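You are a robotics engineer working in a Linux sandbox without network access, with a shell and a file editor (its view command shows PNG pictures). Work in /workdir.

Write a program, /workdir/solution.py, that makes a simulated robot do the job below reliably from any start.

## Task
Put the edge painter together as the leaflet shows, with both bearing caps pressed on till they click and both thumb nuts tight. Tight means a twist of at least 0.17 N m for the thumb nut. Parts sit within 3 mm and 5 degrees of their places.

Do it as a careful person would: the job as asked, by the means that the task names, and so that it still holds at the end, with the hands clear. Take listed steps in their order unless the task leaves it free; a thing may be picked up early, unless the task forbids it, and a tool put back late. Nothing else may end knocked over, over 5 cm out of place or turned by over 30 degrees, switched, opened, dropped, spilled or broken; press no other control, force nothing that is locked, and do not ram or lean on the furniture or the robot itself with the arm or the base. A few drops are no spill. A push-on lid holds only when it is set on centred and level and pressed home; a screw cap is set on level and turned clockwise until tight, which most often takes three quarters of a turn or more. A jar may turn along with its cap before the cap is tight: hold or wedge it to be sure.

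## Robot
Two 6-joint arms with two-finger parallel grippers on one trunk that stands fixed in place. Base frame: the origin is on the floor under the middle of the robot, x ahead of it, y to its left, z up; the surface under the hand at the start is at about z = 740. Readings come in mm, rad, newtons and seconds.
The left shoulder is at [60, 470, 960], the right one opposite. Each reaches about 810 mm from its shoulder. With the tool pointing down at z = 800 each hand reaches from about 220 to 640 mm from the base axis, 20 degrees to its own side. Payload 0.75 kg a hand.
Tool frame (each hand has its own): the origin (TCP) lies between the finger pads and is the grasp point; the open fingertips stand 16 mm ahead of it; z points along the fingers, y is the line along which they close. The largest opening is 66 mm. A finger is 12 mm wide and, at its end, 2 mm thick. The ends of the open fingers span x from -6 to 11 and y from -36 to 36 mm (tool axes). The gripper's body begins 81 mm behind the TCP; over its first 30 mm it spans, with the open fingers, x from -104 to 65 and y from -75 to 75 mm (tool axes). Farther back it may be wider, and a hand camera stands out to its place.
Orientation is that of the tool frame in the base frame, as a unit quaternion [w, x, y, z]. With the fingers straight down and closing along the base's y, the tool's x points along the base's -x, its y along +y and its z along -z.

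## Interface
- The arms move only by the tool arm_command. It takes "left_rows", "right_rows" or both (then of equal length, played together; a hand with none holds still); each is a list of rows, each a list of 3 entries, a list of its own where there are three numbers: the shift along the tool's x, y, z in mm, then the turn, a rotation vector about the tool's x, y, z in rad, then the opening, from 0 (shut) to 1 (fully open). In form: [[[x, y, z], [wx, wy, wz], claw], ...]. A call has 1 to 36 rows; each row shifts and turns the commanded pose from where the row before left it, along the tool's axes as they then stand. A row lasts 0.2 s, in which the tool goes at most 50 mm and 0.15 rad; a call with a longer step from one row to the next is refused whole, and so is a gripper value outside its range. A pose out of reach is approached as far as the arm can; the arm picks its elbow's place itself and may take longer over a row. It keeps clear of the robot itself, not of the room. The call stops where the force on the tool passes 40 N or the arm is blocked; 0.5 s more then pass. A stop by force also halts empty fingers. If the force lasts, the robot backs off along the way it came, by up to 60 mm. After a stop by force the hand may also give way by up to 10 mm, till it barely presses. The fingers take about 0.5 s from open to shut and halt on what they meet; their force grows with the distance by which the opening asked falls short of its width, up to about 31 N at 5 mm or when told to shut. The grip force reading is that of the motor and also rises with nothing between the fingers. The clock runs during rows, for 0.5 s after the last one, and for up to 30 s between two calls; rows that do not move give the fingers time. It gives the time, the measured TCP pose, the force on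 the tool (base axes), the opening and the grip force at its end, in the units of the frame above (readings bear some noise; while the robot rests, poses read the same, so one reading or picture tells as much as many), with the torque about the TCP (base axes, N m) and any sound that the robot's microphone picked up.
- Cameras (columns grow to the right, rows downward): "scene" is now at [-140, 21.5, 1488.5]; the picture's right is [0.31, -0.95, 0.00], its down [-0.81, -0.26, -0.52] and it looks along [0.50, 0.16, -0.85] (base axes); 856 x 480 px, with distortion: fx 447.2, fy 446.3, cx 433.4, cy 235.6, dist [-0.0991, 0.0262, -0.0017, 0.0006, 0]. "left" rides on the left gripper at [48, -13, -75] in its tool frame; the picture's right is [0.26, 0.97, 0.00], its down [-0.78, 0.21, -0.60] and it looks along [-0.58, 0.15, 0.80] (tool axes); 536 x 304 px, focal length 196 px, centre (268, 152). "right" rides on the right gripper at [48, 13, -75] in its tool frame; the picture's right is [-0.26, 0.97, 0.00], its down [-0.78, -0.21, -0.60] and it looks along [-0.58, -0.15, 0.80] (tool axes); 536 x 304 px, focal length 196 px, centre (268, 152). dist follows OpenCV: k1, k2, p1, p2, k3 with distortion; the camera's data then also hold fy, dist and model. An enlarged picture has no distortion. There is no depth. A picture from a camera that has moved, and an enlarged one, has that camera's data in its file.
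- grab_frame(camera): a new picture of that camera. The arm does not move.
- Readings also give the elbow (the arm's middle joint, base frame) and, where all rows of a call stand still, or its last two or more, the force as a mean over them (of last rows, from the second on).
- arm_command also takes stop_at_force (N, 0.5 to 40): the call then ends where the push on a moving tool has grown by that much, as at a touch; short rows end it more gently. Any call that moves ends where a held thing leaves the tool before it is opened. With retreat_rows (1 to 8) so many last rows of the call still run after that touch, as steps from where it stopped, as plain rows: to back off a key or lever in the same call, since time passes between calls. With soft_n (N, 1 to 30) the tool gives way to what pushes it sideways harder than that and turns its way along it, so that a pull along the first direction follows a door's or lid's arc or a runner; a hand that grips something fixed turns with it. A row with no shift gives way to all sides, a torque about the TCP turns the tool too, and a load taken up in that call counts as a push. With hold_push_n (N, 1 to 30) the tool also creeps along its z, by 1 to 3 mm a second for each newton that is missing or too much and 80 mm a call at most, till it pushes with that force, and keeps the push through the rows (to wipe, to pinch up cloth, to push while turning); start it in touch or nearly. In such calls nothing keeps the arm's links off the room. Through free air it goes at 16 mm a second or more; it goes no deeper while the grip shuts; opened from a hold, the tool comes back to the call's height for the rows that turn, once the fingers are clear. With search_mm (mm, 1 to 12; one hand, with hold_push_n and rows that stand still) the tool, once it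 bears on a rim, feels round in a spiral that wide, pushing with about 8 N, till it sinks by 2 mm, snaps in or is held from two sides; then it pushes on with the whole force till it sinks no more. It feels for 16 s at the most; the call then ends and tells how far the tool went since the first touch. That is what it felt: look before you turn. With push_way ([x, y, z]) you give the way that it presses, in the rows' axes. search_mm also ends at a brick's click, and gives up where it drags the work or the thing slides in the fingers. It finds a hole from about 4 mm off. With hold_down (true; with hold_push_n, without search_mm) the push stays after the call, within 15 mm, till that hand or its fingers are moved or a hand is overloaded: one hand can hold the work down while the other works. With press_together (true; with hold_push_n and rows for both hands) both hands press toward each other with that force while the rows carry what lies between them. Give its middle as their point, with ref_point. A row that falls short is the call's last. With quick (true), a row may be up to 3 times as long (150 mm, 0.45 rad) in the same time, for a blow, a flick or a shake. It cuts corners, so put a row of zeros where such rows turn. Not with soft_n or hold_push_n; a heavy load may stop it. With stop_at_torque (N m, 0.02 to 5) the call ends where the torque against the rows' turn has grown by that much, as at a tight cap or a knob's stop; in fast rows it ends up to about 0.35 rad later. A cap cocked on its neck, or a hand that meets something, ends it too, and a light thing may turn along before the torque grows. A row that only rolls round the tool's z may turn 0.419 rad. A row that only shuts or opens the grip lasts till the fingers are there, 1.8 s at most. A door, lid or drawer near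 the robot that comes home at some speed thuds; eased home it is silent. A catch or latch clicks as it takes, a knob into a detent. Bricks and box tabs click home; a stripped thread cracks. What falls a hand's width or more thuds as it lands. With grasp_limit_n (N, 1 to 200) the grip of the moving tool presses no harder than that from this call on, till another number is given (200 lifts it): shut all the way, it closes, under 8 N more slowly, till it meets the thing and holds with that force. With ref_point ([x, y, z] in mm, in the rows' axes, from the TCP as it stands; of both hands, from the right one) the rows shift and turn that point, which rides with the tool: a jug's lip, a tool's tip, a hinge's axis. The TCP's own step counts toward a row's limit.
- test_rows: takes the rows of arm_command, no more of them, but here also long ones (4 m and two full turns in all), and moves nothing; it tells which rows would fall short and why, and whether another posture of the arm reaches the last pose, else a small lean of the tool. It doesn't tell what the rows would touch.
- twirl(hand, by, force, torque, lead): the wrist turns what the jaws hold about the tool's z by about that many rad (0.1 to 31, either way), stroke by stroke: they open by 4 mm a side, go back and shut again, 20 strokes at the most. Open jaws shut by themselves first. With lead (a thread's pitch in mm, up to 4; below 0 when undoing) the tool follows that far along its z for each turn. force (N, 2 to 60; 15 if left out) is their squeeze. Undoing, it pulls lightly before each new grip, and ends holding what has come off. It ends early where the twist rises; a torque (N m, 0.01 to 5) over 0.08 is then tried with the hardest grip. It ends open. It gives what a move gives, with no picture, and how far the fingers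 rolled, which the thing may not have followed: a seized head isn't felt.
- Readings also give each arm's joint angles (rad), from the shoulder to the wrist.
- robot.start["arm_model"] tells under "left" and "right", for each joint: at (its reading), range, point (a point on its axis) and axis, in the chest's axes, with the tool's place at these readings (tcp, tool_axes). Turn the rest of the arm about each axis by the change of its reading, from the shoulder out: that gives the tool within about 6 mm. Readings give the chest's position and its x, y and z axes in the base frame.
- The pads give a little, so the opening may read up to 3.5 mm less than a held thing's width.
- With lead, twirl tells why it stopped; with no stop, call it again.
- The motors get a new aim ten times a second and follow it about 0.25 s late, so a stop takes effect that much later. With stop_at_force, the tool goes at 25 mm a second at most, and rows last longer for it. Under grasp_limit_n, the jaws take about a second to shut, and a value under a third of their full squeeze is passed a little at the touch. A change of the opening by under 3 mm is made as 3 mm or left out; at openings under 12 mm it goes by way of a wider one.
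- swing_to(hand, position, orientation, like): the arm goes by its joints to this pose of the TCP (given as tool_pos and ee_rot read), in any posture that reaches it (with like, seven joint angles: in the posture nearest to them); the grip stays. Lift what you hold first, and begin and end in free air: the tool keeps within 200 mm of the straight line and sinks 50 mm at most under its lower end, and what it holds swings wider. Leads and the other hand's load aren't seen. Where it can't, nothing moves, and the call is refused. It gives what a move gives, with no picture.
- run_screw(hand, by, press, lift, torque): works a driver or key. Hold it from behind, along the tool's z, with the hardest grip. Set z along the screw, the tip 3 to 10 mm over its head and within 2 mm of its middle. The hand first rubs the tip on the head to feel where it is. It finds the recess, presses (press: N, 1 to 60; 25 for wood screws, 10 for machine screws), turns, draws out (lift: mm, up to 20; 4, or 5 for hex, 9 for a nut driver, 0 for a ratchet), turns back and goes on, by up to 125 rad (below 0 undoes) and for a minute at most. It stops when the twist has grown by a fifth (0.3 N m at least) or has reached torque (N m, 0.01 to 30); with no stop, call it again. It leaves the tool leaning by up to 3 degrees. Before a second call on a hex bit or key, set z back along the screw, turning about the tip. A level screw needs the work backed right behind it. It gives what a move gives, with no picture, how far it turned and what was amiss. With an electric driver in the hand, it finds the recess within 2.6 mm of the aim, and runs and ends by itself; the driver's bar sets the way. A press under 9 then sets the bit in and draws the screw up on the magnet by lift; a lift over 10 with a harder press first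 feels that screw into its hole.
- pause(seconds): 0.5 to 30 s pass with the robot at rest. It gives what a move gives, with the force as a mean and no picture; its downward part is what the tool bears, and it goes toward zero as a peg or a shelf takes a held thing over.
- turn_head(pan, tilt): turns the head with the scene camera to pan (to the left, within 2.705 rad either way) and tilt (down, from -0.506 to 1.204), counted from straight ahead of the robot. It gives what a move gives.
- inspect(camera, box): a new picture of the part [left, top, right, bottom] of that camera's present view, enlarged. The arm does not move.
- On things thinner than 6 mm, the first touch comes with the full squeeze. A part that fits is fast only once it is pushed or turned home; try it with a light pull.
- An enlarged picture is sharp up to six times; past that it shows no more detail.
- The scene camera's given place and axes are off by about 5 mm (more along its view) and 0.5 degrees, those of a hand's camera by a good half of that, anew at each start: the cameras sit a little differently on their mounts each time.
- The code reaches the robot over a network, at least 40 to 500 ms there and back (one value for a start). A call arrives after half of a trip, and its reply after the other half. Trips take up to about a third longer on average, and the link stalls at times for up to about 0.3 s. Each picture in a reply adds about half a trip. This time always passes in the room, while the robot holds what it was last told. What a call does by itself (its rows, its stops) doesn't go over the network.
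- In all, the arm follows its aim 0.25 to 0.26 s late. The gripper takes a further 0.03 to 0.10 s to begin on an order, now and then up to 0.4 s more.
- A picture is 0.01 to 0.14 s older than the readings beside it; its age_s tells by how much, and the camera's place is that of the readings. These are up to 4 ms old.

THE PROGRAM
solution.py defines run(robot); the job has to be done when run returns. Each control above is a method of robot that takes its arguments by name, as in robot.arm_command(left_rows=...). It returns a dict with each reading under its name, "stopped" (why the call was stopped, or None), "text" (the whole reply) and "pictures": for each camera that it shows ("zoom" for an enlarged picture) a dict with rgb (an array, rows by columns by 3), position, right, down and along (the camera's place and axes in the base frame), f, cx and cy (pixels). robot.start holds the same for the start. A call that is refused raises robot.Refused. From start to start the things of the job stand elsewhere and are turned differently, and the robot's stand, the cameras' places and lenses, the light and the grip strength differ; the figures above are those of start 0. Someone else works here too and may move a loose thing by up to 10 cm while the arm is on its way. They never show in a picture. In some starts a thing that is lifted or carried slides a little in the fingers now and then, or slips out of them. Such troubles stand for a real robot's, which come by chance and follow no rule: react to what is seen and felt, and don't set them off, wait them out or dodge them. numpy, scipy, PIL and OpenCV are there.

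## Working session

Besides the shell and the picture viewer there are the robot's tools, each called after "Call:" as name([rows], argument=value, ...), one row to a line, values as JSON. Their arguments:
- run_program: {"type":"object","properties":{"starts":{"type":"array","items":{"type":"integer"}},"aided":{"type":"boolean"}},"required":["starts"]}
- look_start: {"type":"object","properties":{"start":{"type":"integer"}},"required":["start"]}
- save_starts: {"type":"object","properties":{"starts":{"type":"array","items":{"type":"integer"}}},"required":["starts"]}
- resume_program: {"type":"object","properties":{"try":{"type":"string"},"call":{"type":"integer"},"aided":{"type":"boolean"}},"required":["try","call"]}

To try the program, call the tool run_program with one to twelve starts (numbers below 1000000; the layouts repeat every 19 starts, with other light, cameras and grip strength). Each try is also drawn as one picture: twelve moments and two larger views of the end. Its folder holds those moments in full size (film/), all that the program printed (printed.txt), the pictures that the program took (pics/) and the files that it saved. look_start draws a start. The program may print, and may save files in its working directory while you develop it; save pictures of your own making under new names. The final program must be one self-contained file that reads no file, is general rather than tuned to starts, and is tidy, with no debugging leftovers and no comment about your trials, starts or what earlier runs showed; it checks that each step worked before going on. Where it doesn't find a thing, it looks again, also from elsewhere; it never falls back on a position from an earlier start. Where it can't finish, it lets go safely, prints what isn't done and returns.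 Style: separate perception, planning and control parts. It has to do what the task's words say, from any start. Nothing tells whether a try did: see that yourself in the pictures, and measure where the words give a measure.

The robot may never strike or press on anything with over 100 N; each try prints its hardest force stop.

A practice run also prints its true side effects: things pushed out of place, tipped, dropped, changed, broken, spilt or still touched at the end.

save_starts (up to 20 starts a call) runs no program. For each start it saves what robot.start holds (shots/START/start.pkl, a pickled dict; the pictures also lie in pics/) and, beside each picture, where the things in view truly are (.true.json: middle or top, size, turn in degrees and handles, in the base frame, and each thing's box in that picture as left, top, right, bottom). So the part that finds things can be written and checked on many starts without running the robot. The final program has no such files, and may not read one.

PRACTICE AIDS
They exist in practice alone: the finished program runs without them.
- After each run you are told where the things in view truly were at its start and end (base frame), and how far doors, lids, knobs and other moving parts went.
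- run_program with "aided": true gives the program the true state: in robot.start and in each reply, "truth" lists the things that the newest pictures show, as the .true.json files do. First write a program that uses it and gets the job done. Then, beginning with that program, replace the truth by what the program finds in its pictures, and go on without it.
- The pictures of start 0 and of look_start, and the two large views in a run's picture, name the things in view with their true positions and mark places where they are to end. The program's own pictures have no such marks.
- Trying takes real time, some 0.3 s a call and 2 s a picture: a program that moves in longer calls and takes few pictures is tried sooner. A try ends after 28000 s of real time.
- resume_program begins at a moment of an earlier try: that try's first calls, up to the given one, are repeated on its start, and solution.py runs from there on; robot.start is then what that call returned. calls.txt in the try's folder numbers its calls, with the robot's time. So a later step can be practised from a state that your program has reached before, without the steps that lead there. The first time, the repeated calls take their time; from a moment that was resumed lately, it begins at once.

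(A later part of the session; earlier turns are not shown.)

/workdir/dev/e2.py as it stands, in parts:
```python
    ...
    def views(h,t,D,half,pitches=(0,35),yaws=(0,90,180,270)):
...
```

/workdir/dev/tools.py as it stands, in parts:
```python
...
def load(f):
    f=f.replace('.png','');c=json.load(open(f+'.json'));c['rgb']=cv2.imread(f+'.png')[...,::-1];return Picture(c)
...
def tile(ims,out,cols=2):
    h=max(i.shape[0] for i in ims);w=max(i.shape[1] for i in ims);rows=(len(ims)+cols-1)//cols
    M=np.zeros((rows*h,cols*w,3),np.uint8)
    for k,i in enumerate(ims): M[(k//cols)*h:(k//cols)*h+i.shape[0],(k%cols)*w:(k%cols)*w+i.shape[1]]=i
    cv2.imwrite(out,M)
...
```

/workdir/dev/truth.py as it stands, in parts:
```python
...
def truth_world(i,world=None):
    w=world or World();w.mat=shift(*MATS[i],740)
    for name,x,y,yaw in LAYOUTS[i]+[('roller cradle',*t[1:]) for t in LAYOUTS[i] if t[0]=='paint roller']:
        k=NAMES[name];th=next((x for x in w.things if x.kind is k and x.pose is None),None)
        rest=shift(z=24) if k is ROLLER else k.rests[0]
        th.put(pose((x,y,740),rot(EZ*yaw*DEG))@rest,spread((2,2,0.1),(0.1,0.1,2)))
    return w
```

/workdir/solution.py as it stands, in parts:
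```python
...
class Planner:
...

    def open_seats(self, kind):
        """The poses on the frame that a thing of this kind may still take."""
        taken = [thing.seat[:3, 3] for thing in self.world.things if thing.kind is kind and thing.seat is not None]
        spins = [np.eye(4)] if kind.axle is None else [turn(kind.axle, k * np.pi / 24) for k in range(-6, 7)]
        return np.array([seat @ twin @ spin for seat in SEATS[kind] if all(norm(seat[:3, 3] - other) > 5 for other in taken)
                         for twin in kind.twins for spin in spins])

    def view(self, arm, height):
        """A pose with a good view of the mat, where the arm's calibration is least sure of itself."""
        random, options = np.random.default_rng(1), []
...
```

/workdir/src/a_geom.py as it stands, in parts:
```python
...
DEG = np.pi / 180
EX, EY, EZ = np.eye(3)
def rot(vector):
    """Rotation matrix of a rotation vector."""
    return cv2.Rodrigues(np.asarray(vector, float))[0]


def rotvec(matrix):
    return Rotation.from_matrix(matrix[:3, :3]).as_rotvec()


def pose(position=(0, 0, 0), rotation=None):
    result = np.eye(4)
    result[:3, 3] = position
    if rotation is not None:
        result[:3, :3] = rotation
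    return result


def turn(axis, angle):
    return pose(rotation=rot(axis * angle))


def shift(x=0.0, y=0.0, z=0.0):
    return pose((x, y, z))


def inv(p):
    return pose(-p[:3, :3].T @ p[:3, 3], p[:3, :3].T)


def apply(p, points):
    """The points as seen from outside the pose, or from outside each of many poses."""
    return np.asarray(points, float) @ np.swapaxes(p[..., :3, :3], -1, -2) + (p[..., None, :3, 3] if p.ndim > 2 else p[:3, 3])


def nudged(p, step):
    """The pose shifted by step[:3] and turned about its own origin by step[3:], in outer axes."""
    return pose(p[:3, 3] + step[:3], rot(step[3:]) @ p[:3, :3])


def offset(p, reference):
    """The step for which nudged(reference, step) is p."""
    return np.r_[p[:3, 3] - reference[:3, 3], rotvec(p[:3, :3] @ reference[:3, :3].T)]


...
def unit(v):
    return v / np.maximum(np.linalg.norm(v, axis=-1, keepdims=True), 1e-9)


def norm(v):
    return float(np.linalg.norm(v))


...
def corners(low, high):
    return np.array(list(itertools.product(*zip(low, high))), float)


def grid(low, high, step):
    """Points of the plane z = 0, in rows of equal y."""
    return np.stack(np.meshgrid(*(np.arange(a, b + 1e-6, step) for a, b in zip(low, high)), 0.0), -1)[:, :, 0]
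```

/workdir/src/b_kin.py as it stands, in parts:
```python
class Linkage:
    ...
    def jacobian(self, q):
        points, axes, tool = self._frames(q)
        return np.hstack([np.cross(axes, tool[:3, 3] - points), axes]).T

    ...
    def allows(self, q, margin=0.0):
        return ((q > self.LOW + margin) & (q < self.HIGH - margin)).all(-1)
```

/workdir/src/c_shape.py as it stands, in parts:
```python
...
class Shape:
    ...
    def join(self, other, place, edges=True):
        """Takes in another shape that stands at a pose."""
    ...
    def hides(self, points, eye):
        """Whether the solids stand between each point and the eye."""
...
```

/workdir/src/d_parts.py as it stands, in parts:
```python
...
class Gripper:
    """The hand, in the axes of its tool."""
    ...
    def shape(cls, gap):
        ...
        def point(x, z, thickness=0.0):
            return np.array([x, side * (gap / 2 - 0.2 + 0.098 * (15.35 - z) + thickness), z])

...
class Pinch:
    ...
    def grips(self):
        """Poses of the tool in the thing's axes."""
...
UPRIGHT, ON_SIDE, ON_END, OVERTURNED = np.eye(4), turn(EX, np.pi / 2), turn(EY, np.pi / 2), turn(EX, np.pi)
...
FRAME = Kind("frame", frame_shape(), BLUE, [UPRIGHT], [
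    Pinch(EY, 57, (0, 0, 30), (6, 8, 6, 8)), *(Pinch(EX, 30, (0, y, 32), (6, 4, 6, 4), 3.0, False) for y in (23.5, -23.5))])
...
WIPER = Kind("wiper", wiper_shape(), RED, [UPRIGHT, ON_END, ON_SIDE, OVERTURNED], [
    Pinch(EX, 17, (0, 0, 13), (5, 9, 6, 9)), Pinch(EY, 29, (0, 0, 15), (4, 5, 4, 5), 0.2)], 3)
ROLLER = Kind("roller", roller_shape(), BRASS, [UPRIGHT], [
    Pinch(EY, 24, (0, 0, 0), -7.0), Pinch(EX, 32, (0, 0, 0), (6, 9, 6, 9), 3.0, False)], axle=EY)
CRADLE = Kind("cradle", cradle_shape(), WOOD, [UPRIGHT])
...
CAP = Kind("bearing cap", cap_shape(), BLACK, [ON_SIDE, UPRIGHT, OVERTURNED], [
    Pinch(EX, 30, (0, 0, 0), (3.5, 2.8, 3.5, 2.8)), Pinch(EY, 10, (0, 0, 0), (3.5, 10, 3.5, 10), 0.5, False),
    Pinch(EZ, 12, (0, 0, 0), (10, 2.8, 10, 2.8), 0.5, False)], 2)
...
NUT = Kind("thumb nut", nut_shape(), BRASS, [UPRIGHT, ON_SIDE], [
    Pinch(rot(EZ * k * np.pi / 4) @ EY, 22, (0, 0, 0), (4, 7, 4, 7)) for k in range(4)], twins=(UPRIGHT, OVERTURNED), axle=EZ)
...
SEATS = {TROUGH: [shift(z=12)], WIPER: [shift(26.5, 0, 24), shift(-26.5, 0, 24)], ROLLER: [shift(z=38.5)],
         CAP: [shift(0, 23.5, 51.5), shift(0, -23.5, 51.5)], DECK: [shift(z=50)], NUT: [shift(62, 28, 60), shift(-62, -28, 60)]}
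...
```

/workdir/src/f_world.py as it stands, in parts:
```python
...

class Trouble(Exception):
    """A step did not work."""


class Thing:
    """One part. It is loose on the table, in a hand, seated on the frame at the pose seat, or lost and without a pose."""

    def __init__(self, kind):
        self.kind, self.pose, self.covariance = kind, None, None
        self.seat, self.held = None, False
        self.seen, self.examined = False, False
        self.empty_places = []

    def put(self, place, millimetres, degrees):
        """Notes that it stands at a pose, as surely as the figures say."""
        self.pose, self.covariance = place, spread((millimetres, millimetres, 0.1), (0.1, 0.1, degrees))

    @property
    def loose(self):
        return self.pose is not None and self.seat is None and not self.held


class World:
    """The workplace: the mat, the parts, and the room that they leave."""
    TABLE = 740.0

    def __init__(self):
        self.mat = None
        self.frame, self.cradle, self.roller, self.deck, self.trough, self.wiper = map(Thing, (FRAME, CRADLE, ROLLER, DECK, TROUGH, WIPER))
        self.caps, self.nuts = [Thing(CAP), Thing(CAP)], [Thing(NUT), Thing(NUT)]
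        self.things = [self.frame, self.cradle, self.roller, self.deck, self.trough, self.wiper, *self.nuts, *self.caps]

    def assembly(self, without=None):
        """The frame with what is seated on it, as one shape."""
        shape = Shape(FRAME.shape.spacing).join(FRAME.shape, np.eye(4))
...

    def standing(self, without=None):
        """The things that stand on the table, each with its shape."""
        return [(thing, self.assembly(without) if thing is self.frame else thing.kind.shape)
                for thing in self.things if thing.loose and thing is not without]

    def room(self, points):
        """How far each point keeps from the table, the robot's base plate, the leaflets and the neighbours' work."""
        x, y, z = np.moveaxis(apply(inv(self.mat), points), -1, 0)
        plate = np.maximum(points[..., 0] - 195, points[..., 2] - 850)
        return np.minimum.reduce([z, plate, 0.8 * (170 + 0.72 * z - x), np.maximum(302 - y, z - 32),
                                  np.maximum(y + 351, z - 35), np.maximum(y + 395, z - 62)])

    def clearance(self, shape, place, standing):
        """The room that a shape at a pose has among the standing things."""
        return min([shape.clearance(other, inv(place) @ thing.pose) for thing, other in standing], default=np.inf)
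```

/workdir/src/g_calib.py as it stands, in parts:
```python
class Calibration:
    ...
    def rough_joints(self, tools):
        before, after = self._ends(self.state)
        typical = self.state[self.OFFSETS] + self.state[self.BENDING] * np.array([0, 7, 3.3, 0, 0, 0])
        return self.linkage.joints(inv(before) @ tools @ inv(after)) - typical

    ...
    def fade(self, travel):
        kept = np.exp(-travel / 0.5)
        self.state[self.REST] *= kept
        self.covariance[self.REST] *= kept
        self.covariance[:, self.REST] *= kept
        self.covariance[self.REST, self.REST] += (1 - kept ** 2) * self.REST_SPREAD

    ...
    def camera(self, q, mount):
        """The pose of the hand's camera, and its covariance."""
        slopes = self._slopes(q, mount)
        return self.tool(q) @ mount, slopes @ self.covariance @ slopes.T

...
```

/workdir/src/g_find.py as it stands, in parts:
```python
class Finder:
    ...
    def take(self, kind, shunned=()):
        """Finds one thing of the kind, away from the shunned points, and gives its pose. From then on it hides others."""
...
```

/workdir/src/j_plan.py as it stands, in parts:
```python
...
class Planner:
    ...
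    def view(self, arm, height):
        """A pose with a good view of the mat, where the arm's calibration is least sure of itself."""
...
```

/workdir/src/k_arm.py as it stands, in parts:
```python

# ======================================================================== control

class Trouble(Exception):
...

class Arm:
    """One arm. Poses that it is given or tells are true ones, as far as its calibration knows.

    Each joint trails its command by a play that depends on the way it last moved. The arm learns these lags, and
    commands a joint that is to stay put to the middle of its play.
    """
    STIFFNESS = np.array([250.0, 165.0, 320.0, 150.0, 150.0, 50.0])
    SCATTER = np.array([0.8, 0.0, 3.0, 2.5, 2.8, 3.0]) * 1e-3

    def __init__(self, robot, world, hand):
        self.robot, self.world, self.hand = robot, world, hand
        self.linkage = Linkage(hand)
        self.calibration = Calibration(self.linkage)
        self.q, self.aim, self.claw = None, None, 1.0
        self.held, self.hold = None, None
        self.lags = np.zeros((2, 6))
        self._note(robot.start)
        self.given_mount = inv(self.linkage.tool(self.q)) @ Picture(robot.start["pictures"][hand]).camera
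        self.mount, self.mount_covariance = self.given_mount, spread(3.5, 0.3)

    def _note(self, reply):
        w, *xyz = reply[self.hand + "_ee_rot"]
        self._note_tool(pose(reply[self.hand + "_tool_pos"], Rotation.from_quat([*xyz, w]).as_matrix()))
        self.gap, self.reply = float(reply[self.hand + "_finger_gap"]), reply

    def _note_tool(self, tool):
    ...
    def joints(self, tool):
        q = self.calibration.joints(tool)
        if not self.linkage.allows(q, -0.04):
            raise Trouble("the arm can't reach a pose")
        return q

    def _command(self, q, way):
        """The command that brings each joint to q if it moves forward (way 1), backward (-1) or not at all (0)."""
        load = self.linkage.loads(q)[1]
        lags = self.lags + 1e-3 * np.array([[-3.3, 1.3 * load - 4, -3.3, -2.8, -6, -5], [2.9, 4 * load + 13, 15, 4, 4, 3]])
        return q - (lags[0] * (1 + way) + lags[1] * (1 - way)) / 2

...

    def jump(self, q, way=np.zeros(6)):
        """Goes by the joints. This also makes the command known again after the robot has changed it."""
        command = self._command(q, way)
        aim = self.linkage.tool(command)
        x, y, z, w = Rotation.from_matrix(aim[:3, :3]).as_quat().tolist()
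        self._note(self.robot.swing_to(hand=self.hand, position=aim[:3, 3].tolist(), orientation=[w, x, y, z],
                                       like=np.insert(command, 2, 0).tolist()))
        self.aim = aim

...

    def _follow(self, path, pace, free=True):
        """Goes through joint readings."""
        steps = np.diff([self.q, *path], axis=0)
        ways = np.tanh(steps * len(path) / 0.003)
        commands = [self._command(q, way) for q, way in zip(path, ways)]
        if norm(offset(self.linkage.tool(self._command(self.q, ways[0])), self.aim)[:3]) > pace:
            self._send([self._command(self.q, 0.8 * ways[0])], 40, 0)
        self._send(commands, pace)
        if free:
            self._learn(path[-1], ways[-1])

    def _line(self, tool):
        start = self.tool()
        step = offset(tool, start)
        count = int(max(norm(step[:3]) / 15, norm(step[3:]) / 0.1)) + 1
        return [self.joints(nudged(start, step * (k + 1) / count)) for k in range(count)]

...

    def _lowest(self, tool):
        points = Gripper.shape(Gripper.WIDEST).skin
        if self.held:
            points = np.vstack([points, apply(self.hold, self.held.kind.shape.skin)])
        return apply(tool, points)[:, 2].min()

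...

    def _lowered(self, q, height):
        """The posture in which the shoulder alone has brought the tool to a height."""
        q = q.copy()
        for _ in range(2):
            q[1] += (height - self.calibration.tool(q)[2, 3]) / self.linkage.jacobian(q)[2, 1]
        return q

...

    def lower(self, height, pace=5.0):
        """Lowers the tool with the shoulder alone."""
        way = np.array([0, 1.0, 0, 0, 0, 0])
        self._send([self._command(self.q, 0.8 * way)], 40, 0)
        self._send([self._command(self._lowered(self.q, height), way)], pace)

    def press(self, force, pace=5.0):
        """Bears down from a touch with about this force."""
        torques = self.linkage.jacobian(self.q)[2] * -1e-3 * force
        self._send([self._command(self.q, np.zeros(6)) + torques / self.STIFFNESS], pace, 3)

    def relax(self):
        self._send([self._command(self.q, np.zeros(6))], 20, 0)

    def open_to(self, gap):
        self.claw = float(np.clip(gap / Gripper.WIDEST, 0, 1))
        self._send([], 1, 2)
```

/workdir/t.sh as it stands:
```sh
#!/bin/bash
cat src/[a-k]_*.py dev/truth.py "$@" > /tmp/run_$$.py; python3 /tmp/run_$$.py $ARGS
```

```bash
cd /workdir && python3 - <<'E'
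s=open('src/k_arm.py').read()
s=s.replace('''class Trouble(Exception):
    """A step did not work."""


class Arm:''','''class Arm:''')
s=s.replace("# ======================================================================== control\n","# ======================================================================== control: one arm\n")
s=s.replace('''        self.held, self.hold = None, None
''','''        self.load, self.hold, self.load_width = None, None, 0.0
        self.heard, self.calibrated = "", False
''')
s=s.replace('''        self.gap, self.reply = float(reply[self.hand + "_finger_gap"]), reply
''','''        self.gap = float(reply[self.hand + "_finger_gap"])
        self.twist = -float(self.linkage.tool(self.q)[:3, 2] @ reply[self.hand + "_wrist_torque"])
        self.heard += str(reply.get("heard") or "")
''')
a=s.index("    def jump(");b=s.index("    def _follow(")
s=s[:a]+'''    def jump(self, q):
        """Goes by the joints. This also makes the command known again after the robot has changed it."""
        command = self._command(q, np.zeros(6))
        aim = self.linkage.tool(command)
        x, y, z, w = Rotation.from_matrix(aim[:3, :3]).as_quat().tolist()
        try:
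            reply = self.robot.swing_to(hand=self.hand, position=aim[:3, 3].tolist(), orientation=[w, x, y, z],
                                        like=np.insert(command, 2, 0).tolist())
        except self.robot.Refused:
            self.aim = self.linkage.tool(self.q) if self.aim is None else self.aim
            return
        self._note(reply)
        self.aim = self.linkage.tool(self.q) if reply["stopped"] else aim

    def _play(self, aims, rest, **options):
        """Commands the poses in turn, a row each, and some rows that stand still. Tells why the robot stopped, if it did."""
        steps = [inv(before) @ after for before, after in zip([self.aim] + aims, aims)]
        rows = [[step[:3, 3].tolist(), rotvec(step).tolist(), self.claw] for step in steps + [np.eye(4)] * rest]
        for first in range(0, len(rows), 36):
            try:
                reply = self.robot.arm_command(**{self.hand + "_rows": rows[first:first + 36]}, **options)
                self._note(reply)
            except self.robot.Refused as refusal:
                reply = {"stopped": str(refusal)}
            if reply["stopped"]:
                self.aim = self.linkage.tool(self.q)
                self.jump(self.q)
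                return reply["stopped"]
        self.aim = aims[-1] if aims else self.aim

    def _send(self, commands, pace, rest=1):
        """Leads the command through joint angles, by at most pace mm a row."""
        aims = [self.aim]
        for command in commands:
            start, step = aims[-1], offset(self.linkage.tool(command), aims[-1])
            count = int(max(norm(step[:3]) / pace, norm(step[3:]) / 0.14)) + 1
            aims += [nudged(start, step * (k + 1) / count) for k in range(count)]
        reason = self._play(aims[1:], rest)
        if self.load is not None and self.gap < self.load_width - 5:
            name, self.load.held, self.load = self.load.kind.name, False, None
            raise Trouble("the %s slipped out of the fingers" % name)
        if reason:
            raise Trouble(reason)

'''+s[b:]
a=s.index("    def _lowest(");b=s.index("    def _lowered(")
s=s[:a]+'''    def drag(self, tool):
        """Goes straight to a pose with a thing that rubs on the table."""
        self._send([self._command(q, np.zeros(6)) for q in self._line(tool)], 5.0, 2)

    def _skin(self):
        points = Gripper.shape(Gripper.WIDEST).skin
        return points if self.load is None else np.vstack([points, apply(self.hold, self.load.kind.shape.skin)])

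    def _raised(self, q):
        """The posture lifted till hand and load are above all things, and drawn in as far as that needs."""
        tool, skin = self.calibration.tool(q), self._skin()
        lift = max(World.ABOVE_ALL - apply(tool, skin)[:, 2].min(), 0)
        inward = unit((self.linkage.shoulder - tool[:3, 3]) * (1, 1, 0))
        for pull in range(0, 120, 5):
            place = pose(lift * EZ + pull * inward) @ tool
            raised = self.calibration.joints(place)
            if self.linkage.allows(raised, -0.04) and (self.world.mat is None or self.world.room(apply(place, skin)).min() > 8):
                return raised
        return q

    def travel(self, tool):
        """Goes over all things to a pose."""
        goal = self.joints(tool)
        first, last = self._raised(self.q), self._raised(goal)
        count = int(np.abs(last - first).max() / 0.12) + 1
        path = [self._raised(first + (last - first) * k / count) for k in range(count + 1)]
        path = [q for q in path if min(norm(q - self.q), norm(q - goal)) > 0.01]
        self._follow(path + [goal], 48.0 if self.load is None else 35.0)

    def park(self):
        """Goes to rest at its own side, out of the scene camera's view."""
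        home = pose(self.linkage.shoulder + (270, 0, 90), rot(EY * np.pi))
        if self.aim is not None and norm(offset(self.tool(), home)[:3]) < 40:
            return
        if self.aim is not None:
            self.travel(home)
        self.jump(self.joints(home))

'''+s[b:]
a=s.index("    def lower(")
s=s[:a]+'''    def lower(self, height, pace=5.0):
        """Lowers the tool with the shoulder alone. Tells how far above the height it has come to rest."""
        way, start, aim = np.array([0, 1.0, 0, 0, 0, 0]), self.q, height
        self._send([self._command(start, 0.8 * way)], 40, 0)
        for _ in range(3):
            self._send([self._command(self._lowered(start, aim), way)], pace)
            short = self.tool()[2, 3] - height
            if short < 0.7:
                break
            aim -= min(0.9 * short, 3.5)
        return short

    def press(self, force, pace=5.0):
        """Bears down from a touch with about this force."""
        torques = self.linkage.jacobian(self.q)[2] * -1e-3 * force
        self._send([self._command(self.q, np.zeros(6)) + torques / self.STIFFNESS], pace, 3)

    def relax(self):
        self._send([self._command(self.q, np.zeros(6))], 20, 0)

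    def roll(self, angle, aside=0.0, pace=0.148, rest=0, **options):
        """Turns the hand about a line along the fingers, aside of the TCP toward its x. Tells whether it was stopped."""
        count = int(abs(angle) / pace) + 1
        aims = [self.aim @ shift(aside) @ turn(EZ, angle * (k + 1) / count) @ shift(-aside) for k in range(count)]
        return self._play(aims, rest, **options) is not None

    def open_to(self, gap):
        self.claw = float(np.clip(gap / Gripper.WIDEST, 0, 1))
        self._send([], 1, 2)

    def grip(self, thing, width):
        """Shuts the fingers on a thing, and tells whether they hold something of that width."""
        self.open_to(0)
        if -4.5 < self.gap - width < 2:
            self.load, self.hold, self.load_width, thing.held = thing, inv(self.tool()) @ thing.pose, width, True
        return self.load is not None

    def release(self, gap):
        if self.load is not None:
            self.load.held, self.load = False, None
        self.open_to(gap)
'''
s=s.replace("        self.q, self.aim, self.claw = None, None, 1.0\n","        self.q, self.aim, self.claw, self.gap, self.twist = None, None, 1.0, Gripper.WIDEST, 0.0\n")
open('src/k_arm.py','w').write(s)
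s=open('src/f_world.py').read()
s=s.replace("    TABLE = 740.0\n","    TABLE = 740.0\n    ABOVE_ALL = TABLE + 92\n")
s=s.replace("        self.seat, self.held = None, False\n        self.seen, self.examined = False, False\n        self.empty_places = []","        self.seat, self.held, self.done = None, False, False\n        self.seen, self.examined = False, False\n        self.empty_places, self.failures = [], 0")
open('src/f_world.py','w').write(s)
E
sed -n 1,75p src/k_arm.py
```

```text
# ======================================================================== control: one arm

class Arm:
    """One arm. Poses that it is given or tells are true ones, as far as its calibration knows.

    Each joint trails its command by a play that depends on the way it last moved. The arm learns these lags, and
    commands a joint that is to stay put to the middle of its play.
    """
    STIFFNESS = np.array([250.0, 165.0, 320.0, 150.0, 150.0, 50.0])
    SCATTER = np.array([0.8, 0.0, 3.0, 2.5, 2.8, 3.0]) * 1e-3

    def __init__(self, robot, world, hand):
        self.robot, self.world, self.hand = robot, world, hand
        self.linkage = Linkage(hand)
        self.calibration = Calibration(self.linkage)
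        self.q, self.aim, self.claw, self.gap, self.twist = None, None, 1.0, Gripper.WIDEST, 0.0
        self.load, self.hold, self.load_width = None, None, 0.0
        self.heard, self.calibrated = "", False
        self.lags = np.zeros((2, 6))
        self._note(robot.start)
        self.given_mount = inv(self.linkage.tool(self.q)) @ Picture(robot.start["pictures"][hand]).camera
        self.mount, self.mount_covariance = self.given_mount, spread(3.5, 0.3)

    def _note(self, reply):
        w, *xyz = reply[self.hand + "_ee_rot"]
        self._note_tool(pose(reply[self.hand + "_tool_pos"], Rotation.from_quat([*xyz, w]).as_matrix()))
        self.gap = float(reply[self.hand + "_finger_gap"])
        self.twist = -float(self.linkage.tool(self.q)[:3, 2] @ reply[self.hand + "_wrist_torque"])
        self.heard += str(reply.get("heard") or "")

    def _note_tool(self, tool):
        q = self.linkage.joints(tool)
        if self.q is not None:
            self.calibration.fade(norm(q - self.q))
        self.q = q

    def note_camera(self, camera):
        self._note_tool(camera @ inv(self.given_mount))

    def tool(self):
        return self.calibration.tool(self.q)

    def joints(self, tool):
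        q = self.calibration.joints(tool)
        if not self.linkage.allows(q, -0.04):
            raise Trouble("the arm can't reach a pose")
        return q

    def _command(self, q, way):
        """The command that brings each joint to q if it moves forward (way 1), backward (-1) or not at all (0)."""
        load = self.linkage.loads(q)[1]
        lags = self.lags + 1e-3 * np.array([[-3.3, 1.3 * load - 4, -3.3, -2.8, -6, -5], [2.9, 4 * load + 13, 15, 4, 4, 3]])
        return q - (lags[0] * (1 + way) + lags[1] * (1 - way)) / 2

    def _learn(self, wanted, way):
        miss = (self.q - wanted).clip(-0.008, 0.008) * (0.4, 0.6, 0.4, 0.25, 0.25, 0.25)
        self.lags = (self.lags + miss * np.array([way > 0.9, way < -0.9])).clip(-0.015, 0.015)

    def jump(self, q):
        """Goes by the joints. This also makes the command known again after the robot has changed it."""
        command = self._command(q, np.zeros(6))
        aim = self.linkage.tool(command)
        x, y, z, w = Rotation.from_matrix(aim[:3, :3]).as_quat().tolist()
        try:
            reply = self.robot.swing_to(hand=self.hand, position=aim[:3, 3].tolist(), orientation=[w, x, y, z],
                                        like=np.insert(command, 2, 0).tolist())
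        except self.robot.Refused:
            self.aim = self.linkage.tool(self.q) if self.aim is None else self.aim
            return
        self._note(reply)
        self.aim = self.linkage.tool(self.q) if reply["stopped"] else aim

    def _play(self, aims, rest, **options):
```

```bash
cd /workdir && python3 - <<'E'
s=open('src/k_arm.py').read()
s=s.replace('''        q = self.linkage.joints(tool)
        if self.q is not None:
            self.calibration.fade(norm(q - self.q))
        self.q = q
''','''        q = self.linkage.joints(tool)
        if np.isfinite(q).all():
            self.calibration.fade(0.0 if self.q is None else norm(q - self.q))
            self.q = q
''')
open('src/k_arm.py','w').write(s)
s=open('src/f_world.py').read()
s=s.replace('''    def standing(self, without=None):''','''    def open_seats(self, kind):
        """The poses on the frame that a thing of this kind may still take."""
        taken = [thing.seat[:3, 3] for thing in self.things if thing.kind is kind and thing.seat is not None]
        spins = [np.eye(4)] if kind.axle is None else [turn(kind.axle, k * np.pi / 24) for k in range(-6, 7)]
        carrier = shift(self.trough.seat[0, 3] if kind is WIPER and self.trough.seat is not None else 0)
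        return np.array([carrier @ seat @ twin @ spin for seat in SEATS[kind] if all(norm(seat[:2, 3] - other[:2]) > 5 for other in taken)
                         for twin in kind.twins for spin in spins])

    def standing(self, without=None):''')
open('src/f_world.py','w').write(s)
s=open('src/a_geom.py').read()
s=s.replace('''def turn(axis, angle):''','''def poses(positions, rotations):
    result = np.zeros(rotations.shape[:-2] + (4, 4))
    result[..., :3, :3], result[..., :3, 3], result[..., 3, 3] = rotations, positions, 1
    return result


def turn(axis, angle):''')
open('src/a_geom.py','w').write(s)
E
cat > src/j_plan.py <<'E'


# ======================================================================== planning

class Move:
    """One transfer of a thing: which arm takes it with which of its grips, and its goal, a pose on the table or a seat."""

    def __init__(self, thing, arm, grip, goal, seat=None):
        self.thing, self.arm, self.goal, self.seat = thing, arm, goal, seat
        self.grip, self.width = thing.kind.grips[grip], thing.kind.widths[grip]
        self.wide = min(self.width + 12, Gripper.WIDEST)
        self.narrow = min(self.width + 5, Gripper.WIDEST)


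def strain(q):
    """How badly postures suit fine work: a stretched elbow, a straight wrist, joints near their ends."""
    return (((1.2 - q[..., 2]) / 0.3).clip(0) ** 2 + ((0.7 - q[..., 4]) / 0.3).clip(0) ** 2 + ((q[..., 4] - 1.9) / 0.2).clip(0) ** 2
            + ((np.abs(q[..., 3]) - 0.7) / 0.5).clip(0) ** 2 + ((np.abs(q[..., 5]) - 2.5) / 0.4).clip(0) ** 2)


def frame_gap(places, points):
    """How far the nearest of the points keeps from the frame's foot at each of its poses."""
    local = apply(np.linalg.inv(places), points)[..., :2]
    return np.linalg.norm((np.abs(local) - FRAME.shape.skin.max(0)[:2]).clip(0), axis=-1).min(-1)


def upright(arm, point, roll):
    """The pose of the tool at a point, pointing straight down, in which its last joint reads roll."""
    tool = pose(point, OVERTURNED[:3, :3])
    return tool @ turn(EZ, arm.linkage.side * (np.nan_to_num(arm.calibration.joints(tool)[5]) - roll))


class Planner:
    """Chooses arms, grips, resting places and views."""
    TRANSFER, STEEPEST = 6.0, 53 * DEG
    PROBES = np.vstack([corners((-104, -75, -120), (65, 75, -81)), corners((-24, -50, -53), (25, 50, -37))])

    def __init__(self, world, arms):
        self.world, self.arms = world, arms
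        self.random = np.random.default_rng(0)

    def _costs(self, kind, places):
        """The cost of holding a thing at each place with each arm and grip; infinite where that can't be."""
        tools = np.asarray(places)[:, None] @ kind.grips
        lean = np.arccos((-tools[..., 2, 2]).clip(-1, 1))
        possible = (lean < self.STEEPEST) & (np.abs(tools[..., 2, 1]) < 0.2)
        possible[possible] = self.world.room(apply(tools[possible], self.PROBES)).min(1) > 4
        costs = np.full((len(places), len(self.arms), len(kind.grips)), np.inf)
        for k, arm in enumerate(self.arms):
            q = arm.calibration.rough_joints(tools[possible])
            raised = arm.calibration.rough_joints(shift(z=50) @ tools[possible])
            good = arm.linkage.allows(q, 0.04) & arm.linkage.allows(raised)
            costs[:, k][possible] = np.where(good, strain(q) + (lean[possible] / (22 * DEG)) ** 2, np.inf)
        return costs + kind.dislikes

    def _has_room(self, move, place, gap, standing):
        """Whether the hand, opened to the gap, can come to the thing at a place and leave it."""
        hand, least = Gripper.shape(gap), 2.0 if move.seat is None else 0.5
        for back in (0, 20, 45):
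            tool = place @ move.grip @ shift(z=-back)
            if (self.world.room(apply(tool, hand.skin)).min() < 0.8 or self.world.clearance(hand, tool, standing) < least
                    or hand.clearance(move.thing.kind.shape, inv(tool) @ place) < 0.5):
                return False
        return True

    def _stages(self, thing, path):
        """Poses on the own mat in which the thing may be put down, off the path that the frame is to take."""
        spots = apply(self.world.mat, grid((-175, -210), (125, 210), 20).reshape(-1, 3))
        spots = spots[spots[:, 0] > 240 + thing.kind.radius / 2]
        outlines = np.vstack([apply(other.pose, shape.skin[::3])[:, :2] for other, shape in self.world.standing(thing)])
        gaps = np.linalg.norm(spots[:, None, :2] - outlines, axis=2).min(1)
        gaps = np.minimum(gaps, [frame_gap(path, spot[None]).min() - 10 for spot in spots]) - thing.kind.radius
        spots = spots[gaps > np.clip(np.sort(gaps)[-25], 8, 35)]
        return [pose(spot, rot(EZ * yaw)) @ rest for spot in self.random.permutation(spots)[:40] for rest in thing.kind.stages
                for yaw in np.arange(8) * np.pi / 4]

    def _cheapest_chain(self, costs, goals, direct):
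        """The holds, each (place, arm, grip), that lead from the last place to one of the first few, the goals."""
        worth = np.r_[np.zeros(goals), np.full(len(costs) - goals, np.inf)]
        for _ in range(3):
            worth[goals:-1] = (costs[goals:-1] + (costs + worth[:, None, None]).min(0)).min((1, 2)) + self.TRANSFER
        if not direct:
            worth = np.r_[np.full(goals, np.inf), np.minimum(worth[goals:-1], 100), np.inf]
        onward, place, chain = costs + worth[:, None, None], len(costs) - 1, []
        while place >= goals and len(chain) < (8 if direct else 2):
            total = costs[place] + onward.min(0)
            if np.isinf(total.min()):
                return None
            arm, grip = np.unravel_index(total.argmin(), total.shape)
            chain += [(place, arm, grip), (onward[:, arm, grip].argmin(), arm, grip)]
            place = chain[-1][0]
        return chain

    def next_move(self, thing, direct=True, path=None):
        """The first transfer of the cheapest chain that brings a thing to its seat. Unless direct, it ends on the table."""
        kind, standing = thing.kind, self.world.standing(thing)
        path = self.world.frame.pose[None] if path is None else path
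        seats = self.world.open_seats(kind)
        places = np.array([*(path[-1] @ seats), *self._stages(thing, path), thing.pose])
        costs = self._costs(kind, places)
        costs[:len(seats)] = 3 * costs[:len(seats)] + kind.misfits
        costs[len(seats):-1] += 10 * (kind is ROLLER)
        costs[-1] += self.random.uniform(0, 2 * thing.failures + 1e-3, costs[-1].shape)
        checked = set()
        for k, arm in enumerate(self.arms):
            if arm.load is thing:
                misses = np.abs(arm.hold @ kind.grips - np.eye(4))[:, :3] @ (30, 30, 30, 1)
                grip = (misses.sum(1) + np.abs(kind.widths - arm.load_width)).argmin()
                costs[-1] = np.inf
                costs[-1, k, grip] = 0
                checked.add((len(places) - 1, grip, 0))
        for _ in range(600):
            chain = self._cheapest_chain(costs, len(seats), direct)
            if chain is None:
                break
            moves = [Move(thing, self.arms[arm], grip, places[place], seats[place] if place < len(seats) else None) for place, arm, grip in chain]
            for k, ((place, _, grip), move) in enumerate(zip(chain, moves)):
                if (place, grip, k % 2) not in checked and not self._has_room(move, move.goal, move.narrow if k % 2 else move.wide, standing):
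                    costs[place, :, grip] = np.inf
                    break
                checked.add((place, grip, k % 2))
            else:
                return moves[1]
        raise Trouble("there is no way to move the " + kind.name)

    def _building_prices(self, sites):
        """How hard it is to put the remaining parts on the frame at each site."""
        prices = np.zeros(len(sites))
        for thing in self.world.things:
            if thing.kind in SEATS and not thing.done:
                seats, options = apply(sites, np.array(SEATS[thing.kind])[:, :3, 3]), []
                for arm in self.arms:
                    q = arm.calibration.rough_joints(poses(seats + 10 * EZ, np.broadcast_to(OVERTURNED[:3, :3], seats.shape + (3,))))
                    stretch = ((np.linalg.norm((seats - arm.linkage.shoulder)[..., :2], axis=-1) - 535) / 25).clip(0) ** 2
                    if thing.kind is NUT:
                        stretch = np.where(q[..., 2] > 0.7, 2 * stretch, np.inf)
                    far = thing.loose and norm((thing.pose[:3, 3] - arm.linkage.shoulder)[:2]) > 620
                    options.append(stretch + far * (25 if thing.kind is ROLLER else self.TRANSFER / 2))
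                prices += np.min(options, 0).mean(1)
        return prices

    def drag(self):
        """The move that drags the frame to the best site to build on, its path, and the things that must first be taken
        out of its way. There is no move if it may stay."""
        world, frame = self.world, self.world.frame
        steps = np.array(list(itertools.product(range(-195, 196, 15), range(-195, 196, 15), range(-60, 61, 12))))
        parts = steps[:, None] * np.linspace(0, 1, 13)[:, None]
        turns = Rotation.from_rotvec(parts.reshape(-1, 3)[:, 2:] * DEG * EZ).as_matrix().reshape(parts.shape + (3,))
        paths, moving = poses(frame.pose[:3, 3] + parts * (1, 1, 0), turns @ frame.pose[:3, :3]), steps.any(1)
        feet = apply(paths[:, -1], corners((-80, -42, 0), (80, 42, 0)))
        inside = (np.abs(apply(inv(world.mat), feet)[..., :2] - (-17, 0)) < (168, 255)).all((1, 2)) & (feet[..., 0].min(1) > 230)
        prices = self._building_prices(paths[:, -1]) + moving * (8 + np.hypot(steps[:, 0], steps[:, 1]) / 30 + np.abs(steps[:, 2]) / 15)
        kept = np.isfinite(prices) & (inside | ~moving)
        paths, prices, moving, blocks = paths[kept], prices[kept], moving[kept], {}
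        for thing, shape in world.standing(frame):
            outline = apply(thing.pose, shape.skin)
            outline = outline[ConvexHull(outline[:, :2]).vertices]
            gaps = frame_gap(paths, np.linspace(outline, np.roll(outline, 1, 0), 3).reshape(-1, 3))
            blocks[thing] = moving & (gaps.min(1) < np.minimum(14, gaps[:, 0] - 0.5))
            removal = np.inf if thing.kind in (CRADLE, ROLLER) else self.TRANSFER + 2 * thing.failures
            prices += np.where(blocks[thing], removal, np.minimum(((35 - gaps[:, -1]) / 12).clip(0) ** 2, 5))
        for site in np.argsort(prices)[:300]:
            if np.isinf(prices[site]):
                break
            if not moving[site]:
                return None, None, []
            in_way = [thing for thing, blocked in blocks.items() if blocked[site]]
            standing = [pair for pair in world.standing(frame) if pair[0] not in in_way]
            costs = self._costs(FRAME, paths[site, ::6]).max(0) + FRAME.misfits
            for arm, grip in zip(*np.unravel_index(np.argsort(costs, None)[:min(np.isfinite(costs).sum(), 4)], costs.shape)):
                move = Move(frame, self.arms[arm], grip, paths[site, -1])
                if all(self._has_room(move, place, move.wide, standing) for place in paths[site, ::6]):
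                    return move, paths[site], in_way
        raise Trouble("the frame can't be brought within reach")

    def turner(self, point):
        """The arm that can best turn a nut at this point."""
        strains = [strain(arm.calibration.joints(upright(arm, point, 0.0))) for arm in self.arms]
        return self.arms[np.nan_to_num(strains, nan=np.inf).argmin()]

    def _views(self, arm, targets, distance, lean):
        """Poses above all things in which the arm's camera looks at the targets from this far, and their strains."""
        count = len(targets)
        axes = (Rotation.from_rotvec(self.random.normal(0, lean * DEG, (count, 3)) * (1, 1, 0))
                * Rotation.from_rotvec(self.random.uniform(-np.pi, np.pi, (count, 1)) * EZ)).as_matrix() @ OVERTURNED[:3, :3]
        tools = poses(targets - axes @ apply(arm.mount, distance * EZ), axes)
        q, skin = arm.calibration.rough_joints(tools), apply(tools, Gripper.shape(Gripper.WIDEST).skin[::3])
        good = arm.linkage.allows(q, 0.15) & (skin[..., 2].min(1) > World.ABOVE_ALL - 8) & (self.world.room(skin).min(1) > 30)
        return tools[good], strain(q[good])

    def calibration_view(self, arm, first):
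        """A good view of the mat in which the arm's calibration is least sure of itself. The first is high and upright."""
        targets = apply(self.world.mat, self.random.uniform((-110, -180, 0), (50, 180, 0), (1500, 3)))
        tools, strains = self._views(arm, targets, *((355, 4) if first else (255, 18)))
        steep = (tools @ arm.mount)[:, 2, 2] < -0.7
        tools = tools[np.argsort(np.maximum(strains, 1) + 9 * ~steep, kind="stable")[:25]]
        return max(tools, key=lambda tool: np.trace(arm.calibration.camera(arm.calibration.rough_joints(tool), arm.mount)[1][:3, :3]))

    def view(self, thing, point, distance, facing=EZ):
        """The arm and pose for a clear look at a point of a thing from about the side to which it is facing, and its cost."""
        options = []
        for arm in self.arms:
            tools, strains = self._views(arm, np.tile(point, (600, 1)), distance * self.random.uniform(1, 1.2, (600, 1)), 16)
            eyes = (tools @ arm.mount)[:, :3, 3]
            costs = strains + 20 * (0.75 - unit(eyes - point) @ facing).clip(0) + 3 * (eyes[:, 2] - point[2] < 0.6 * distance) + 0.5 * arm.parked
            for other, shape in self.world.standing(thing):
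                costs += 6 * shape.hides(apply(inv(other.pose), eyes), apply(inv(other.pose), point))
            options += [(arm, tool, cost) for tool, cost in zip(tools, costs)]
        return min(options, key=lambda option: option[2], default=(None, None, np.inf))
E
python3 - <<'E'
s=open('/workdir/src/j_plan.py').read()
s=s.replace("tools = poses(targets - axes @ apply(arm.mount, distance * EZ), axes)","tools = poses(targets - (axes @ apply(arm.mount, np.reshape(distance, (-1, 1)) * EZ)[..., None])[..., 0], axes)")
open('/workdir/src/j_plan.py','w').write(s)
s=open('/workdir/src/k_arm.py').read()
a=s.index("    def park(");b=s.index("    def _lowered(")
s=s[:a]+'''    @property
    def parked(self):
        return self.aim is not None and norm(self.tool()[:3, 3] - self.home[:3, 3]) < 40

    def park(self):
        """Goes to rest at its own side, out of the scene camera's view."""
        if not self.parked:
            if self.aim is not None:
                self.travel(self.home)
            self.jump(self.joints(self.home))

'''+s[b:]
s=s.replace("        self.lags = np.zeros((2, 6))\n","        self.lags, self.home = np.zeros((2, 6)), pose(self.linkage.shoulder + (270, 0, 90), rot(EY * np.pi))\n")
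open('/workdir/src/k_arm.py','w').write(s)
E
cat > dev/t14.py <<'E'
def note(*a): pass
class FakeRobot:
    def __init__(s,i): s.start=pickle.load(open(f'shots/{i}/start.pkl','rb'))
def describe(m):
    th=m.thing;t=th.pose@m.grip;g=m.goal@m.grip;q=m.arm.calibration.joints(t);q2=m.arm.calibration.joints(g)
    return '%s%d %d>%d q%.2f>%.2f%s'%(m.arm.hand[0],m.width,np.degrees(np.arccos(min(1,-t[2,2]))),np.degrees(np.arccos(min(1,-g[2,2]))),q[2],q2[2],'!' if m.seat is not None else '')
for i in (list(map(int,sys.argv[1:])) or range(19)):
    t0=time.time()
    w=truth_world(i);r=FakeRobot(i)
    arms=[Arm(r,w,h) for h in ('left','right')];P=Planner(w,arms)
    print(i,end=' ')
    try:
      for k in range(8):
        m,path,way=P.drag()
        if m is None: break
        if way:
            a=P.next_move(way[0],False,path);print('aside',way[0].kind.name[-4:],describe(a),end=' | ');way[0].pose=a.goal
        else:
            print('drag',describe(m),np.round(offset(m.goal,w.frame.pose)[[0,1,5]]*(1,1,1/DEG)),end=' | ');w.frame.pose=m.goal
    except Trouble as e: print('TROUBLE',e,end=' ')
    pts=apply(w.frame.pose,np.array(SEATS[NUT])[:,:3,3]);print('nut r',[int(min(norm((p-a.linkage.shoulder)[:2]) for a in arms)) for p in pts])
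    res=[]
    for th in [w.trough,w.wiper,w.roller,*w.caps,w.deck,*w.nuts]:
        out=[]
        if th.kind is CAP:
            c=[P.view(th,th.pose[:3,3],200,s*th.pose[:3,2])[2] for s in (1,-1)]
            if min(c)>4: out.append('view %.1f %.1f'%tuple(c))
        for k in range(5):
            try: m=P.next_move(th)
            except Trouble: out.append('NONE');th.seat=w.open_seats(th.kind)[0];break
            out.append(describe(m));th.pose=m.goal
            if m.seat is not None: th.seat=m.seat;break
        th.done=True
        res.append(th.kind.name[-3:]+' '+', '.join(out))
    print('    ',' | '.join(res),'%.0fs'%(time.time()-t0),flush=True)
E
sed -i 's/spread((2,2,0.1),(0.1,0.1,2)))$/2,2)/' dev/truth.py; tail -3 dev/truth.py | cut -c1-200; ./t.sh dev/t14.py
```

```text
        rest=shift(z=24) if k is ROLLER else k.rests[0]
        th.put(pose((x,y,740),rot(EZ*yaw*DEG))@rest,2,2)
    return w
0 nut r [513, 535]
     ugh l56 0>0 q1.85>1.25! | per l17 0>0 q1.80>1.34! | ler l24 0>0 q2.07>1.28! | cap r30 0>0 q1.66>1.85, r30 37>52 q1.24>1.43, l30 0>0 q1.07>1.36! | cap l30 14>14 q1.87>1.69, l30 52>37 q1.34>1.56, l30 0>0 q1.74>1.15! | eck r34 0>0 q1.09>1.61, l34 7>7 q0.88>1.36! | nut l22 22>22 q0.81>1.04! | nut r22 0>0 q1.87>1.20, l22 0>0 q1.43>1.17! 2s
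1 nut r [481, 538]
     ugh l56 0>0 q1.42>1.38! | per l29 30>30 q2.06>1.33, l17 0>0 q1.61>1.49! | ler l24 0>0 q1.80>1.37! | cap l30 0>0 q1.26>1.71, l30 52>37 q1.22>1.71, l30 0>0 q2.24>1.23! | cap l30 0>0 q1.98>1.76, l30 37>52 q1.40>1.15, l30 0>0 q1.67>1.45! | eck r34 0>0 q1.22>1.35, l34 7>7 q0.96>1.48! | nut l22 0>0 q2.18>1.49! | nut r22 15>15 q1.82>1.52, l22 0>0 q1.08>1.16! 2s
2 drag l57 7>7 q1.10>1.30 [-45.   0.   0.] | nut r [530, 536]
     ugh NONE | per l17 7>7 q0.88>1.41! | ler l24 0>0 q1.33>1.21! | cap NONE | cap r12 14>14 q1.00>1.59, r30 52>37 q1.26>1.32, l30 14>15 q1.05>1.59! | eck r34 30>30 q1.55>0.88! | nut r22 7>7 q1.46>1.04! | nut r22 0>0 q1.51>1.45, l22 14>14 q1.01>1.45! 2s
3 nut r [518, 528]
     ugh l56 0>0 q1.40>1.26! | per l29 15>15 q0.80>1.48! | ler l24 0>0 q2.19>1.28! | cap l30 0>0 q1.69>1.80, l30 52>37 q1.49>1.56, l30 0>0 q1.74>1.37! | cap r30 0>0 q1.96>1.80, r30 52>37 q1.22>1.26, l30 15>15 q1.14>1.46! | eck r34 29>29 q0.86>0.64! | nut r22 15>14 q1.25>1.03! | nut l22 7>7 q0.83>1.16! 2s
4 nut r [377, 497]
     ugh r36 14>14 q1.15>1.24, r56 0>0 q1.31>1.71! | per r17 0>0 q2.09>1.79! | ler r24 7>0 q0.85>1.73! | cap r30 30>30 q1.70>1.36, l30 37>52 q1.39>1.21, r30 0>0 q1.19>1.82! | cap r30 52>37 q1.07>1.22, r30 0>0 q1.87>1.65! | eck r34 0>0 q1.48>1.70! | nut r22 0>0 q1.03>1.99! | nut l22 14>14 q1.14>1.45, r22 0>0 q1.27>1.39! 2s
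5 drag l57 14>14 q0.97>1.20 [-90. -15.   0.] | nut r [478, 544]
     ugh l56 7>7 q1.93>1.25! | per l17 7>7 q0.90>1.23! | ler l24 0>0 q1.51>1.10! | cap l30 15>14 q1.81>1.88, l30 52>37 q1.77>1.35, l30 0>0 q1.81>1.22! | cap r12 14>14 q0.80>1.60, r30 37>52 q1.89>1.05, l30 7>7 q1.07>1.09! | eck r34 0>0 q1.57>1.15! | nut l22 0>0 q1.44>1.11! | nut l22 7>7 q1.57>1.20! 2s
6 drag l57 15>15 q1.12>1.57 [-120.    0.    0.] | nut r [451, 509]
     ugh l56 22>22 q1.60>1.47! | per l17 0>0 q1.10>1.43! | ler l24 0>0 q1.66>1.24! | cap r30 22>22 q1.98>1.49, r30 52>37 q1.24>1.33, r30 0>0 q1.26>1.16! | cap l12 45>45 q0.94>1.45, l30 37>52 q1.54>1.20, l30 0>0 q1.16>1.20! | eck r34 7>7 q1.86>1.21! | nut r22 0>0 q1.16>1.32! | nut r22 22>22 q1.54>1.26! 2s
7 nut r [506, 522]
     ugh l56 7>7 q1.76>1.21! | per l17 7>7 q1.28>1.26! | ler l24 0>7 q1.91>1.12! | cap r12 22>22 q0.97>1.83, l30 37>52 q0.87>1.50, l30 0>0 q1.72>1.17! | cap r30 0>0 q0.90>2.10, l30 37>52 q0.87>1.40, l30 7>7 q1.65>1.03! | eck r34 14>14 q1.57>1.18! | nut r22 0>0 q2.12>1.26! | nut r22 22>22 q1.79>0.88! 2s
8 drag l57 0>0 q1.20>1.24 [-30. -15. -24.] | nut r [548, 474]
     ugh l36 22>22 q0.80>1.26, l56 7>7 q1.13>1.40! | per l17 0>0 q1.65>1.28! | ler l24 0>0 q2.07>1.21! | cap l30 0>0 q1.90>1.67, l30 52>37 q1.34>1.21, l30 0>0 q1.91>1.33! | cap l30 0>0 q1.39>1.81, l30 52>37 q1.56>1.45, l30 7>7 q1.26>1.22! | eck r34 15>15 q1.37>1.01! | nut l22 22>22 q1.25>1.22! | nut r22 14>14 q2.10>1.10, l22 0>0 q1.66>1.54! 2s
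9 aside  nut l22 0>0 q1.15>1.77 | drag l57 30>30 q0.78>1.15 [-105.   75.  -48.] | nut r [552, 501]
     ugh l56 45>45 q0.90>1.86, l56 0>0 q1.97>1.23! | per r29 37>37 q0.93>0.83, l17 0>0 q1.92>1.22! | ler l24 7>0 q1.01>1.24! | cap r30 37>52 q1.88>1.52, l30 7>7 q0.82>1.24! | cap r30 52>37 q1.09>1.56, l30 7>7 q0.82>1.52! | eck r34 30>30 q1.50>0.93! | nut l22 0>0 q1.04>1.35! | nut l22 7>7 q1.67>1.20! 2s
10 aside  nut r22 0>0 q1.19>1.83 | aside  cap l30 0>0 q1.41>1.54 | drag r57 37>37 q1.01>1.53 [-165.    0.    0.] | nut r [539, 495]
     ugh l56 7>7 q1.51>1.26! | per r17 0>0 q1.69>1.15! | ler l24 0>0 q1.84>1.10! | cap l30 0>0 q1.54>1.53, l30 52>37 q1.22>1.22, l30 0>0 q1.80>1.22! | cap r12 7>7 q2.05>1.73, r30 52>37 q1.20>1.47, r30 0>0 q1.89>1.11! | eck r34 7>7 q1.28>1.14! | nut r22 0>0 q1.42>1.39! | nut r22 22>22 q2.03>1.07! 3s
11 aside ough l36 0>0 q1.14>1.52 | drag l57 15>15 q1.08>1.68 [-45.  90.  60.] | nut r [556, 438]
     ugh l56 0>0 q1.49>1.42! | per l29 37>37 q0.89>1.31, l17 0>0 q1.87>1.25! | ler l24 0>0 q1.50>1.39! | cap l30 37>52 q1.87>1.26, l30 0>0 q1.85>1.42! | cap l30 0>0 q2.09>1.87, l30 37>52 q1.30>1.17, l30 0>0 q1.77>1.39! | eck r34 0>0 q1.14>1.24, l34 0>0 q1.24>1.38! | nut r22 0>0 q1.23>1.12, l22 0>0 q1.34>1.69! | nut r22 0>0 q1.74>1.24, l22 7>7 q1.31>1.19! 3s
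12 nut r [564, 440]
     ugh l56 7>7 q1.45>1.28! | per l17 0>0 q1.43>1.29! | ler l24 0>0 q2.02>1.39! | cap l30 14>14 q0.78>2.08, l30 37>52 q1.20>1.28, l30 0>0 q2.03>1.25! | cap r30 37>52 q1.50>1.43, l30 0>0 q1.07>1.46! | eck r34 29>29 q1.73>0.95! | nut r22 22>22 q1.44>1.11! | nut l22 15>15 q1.00>1.83! 2s
13 aside ough l56 7>7 q1.17>1.24 | drag l57 22>22 q0.91>1.40 [-165.  -30.    0.] | nut r [518, 539]
     ugh l56 0>0 q1.30>1.18! | per l17 0>0 q1.76>1.25! | ler l24 0>0 q1.46>1.20! | cap r30 0>0 q1.17>1.47, r30 52>37 q1.41>1.45! | cap l30 0>0 q1.70>1.83, l30 37>52 q1.43>1.64, l30 7>7 q1.89>1.19! | eck r34 22>22 q0.86>1.20! | nut r22 0>0 q1.13>1.29! | nut r22 22>22 q1.54>0.97! 2s
14 aside  nut l22 0>0 q1.17>1.80 | aside  nut r22 0>0 q1.30>1.69 | aside  cap l30 0>0 q1.33>1.91 | drag l57 22>22 q1.01>1.62 [-165.  -15.    0.] | nut r [500, 462]
     ugh l56 7>7 q0.88>1.28! | per l29 22>22 q0.83>1.48! | ler l24 0>0 q1.46>1.17! | cap l30 37>52 q1.22>1.46, l30 0>0 q2.03>1.26! | cap r30 0>0 q1.74>1.89, r30 52>37 q1.15>1.47, r30 7>7 q1.84>1.16! | eck r34 0>0 q1.46>1.10! | nut l22 0>0 q1.79>1.60! | nut r22 0>0 q1.69>1.36! 3s
15 aside iper l17 0>0 q1.54>1.90 | drag l57 22>22 q1.11>1.56 [-105.   15.  -12.] | nut r [472, 545]
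     ugh l56 14>15 q0.85>1.35! | per l17 0>0 q1.90>1.27! | ler l24 0>0 q1.62>1.16! | cap l30 45>45 q0.96>1.13, r30 52>37 q1.11>1.20! | cap l30 37>52 q1.53>1.31, l30 0>0 q2.02>1.24! | eck r34 7>7 q1.41>1.01! | nut r22 0>0 q1.63>1.10! | nut r22 22>22 q1.74>1.10! 2s
16 nut r [557, 430]
     ugh l56 0>0 q1.94>1.45! | per l17 0>0 q1.76>1.34! | ler l24 7>0 q2.19>1.41! | cap r30 0>0 q1.11>1.71, r30 52>37 q1.06>1.12, l30 0>0 q1.47>1.31! | cap r30 0>0 q1.67>1.71, r30 52>37 q1.06>1.24, l30 0>0 q1.19>1.50! | eck r34 14>14 q0.88>0.77, l34 29>29 q0.78>1.78! | nut l22 15>15 q1.05>1.22! | nut l22 15>15 q0.81>1.72! 2s
17 drag l57 15>15 q0.97>1.43 [-135.  -30.  -12.] | nut r [547, 474]
     ugh l56 0>0 q1.57>1.15! | per l17 0>0 q1.48>1.29! | ler l24 0>0 q1.05>1.14! | cap l30 37>52 q1.47>1.15, l30 0>0 q1.67>1.23! | cap l12 22>22 q0.95>1.64, l30 52>37 q1.17>1.49! | eck r34 15>15 q0.89>1.18! | nut l22 0>0 q1.60>1.54! | nut r22 7>7 q1.22>1.20! 2s
18 drag r57 29>30 q0.87>1.64 [-90. -45. -48.] | nut r [487, 561]
     ugh l36 30>29 q0.92>1.43, l56 14>15 q1.72>1.11! | per r17 7>7 q2.09>1.26! | ler l24 0>15 q1.45>0.66! | cap l30 37>52 q1.86>1.27, l30 7>7 q1.87>1.06! | cap l30 37>52 q1.94>1.23, l30 22>22 q1.45>1.12! | eck r34 7>7 q1.32>1.19! | nut l22 7>7 q1.33>1.16! | nut r22 0>0 q1.73>1.46! 2s
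```

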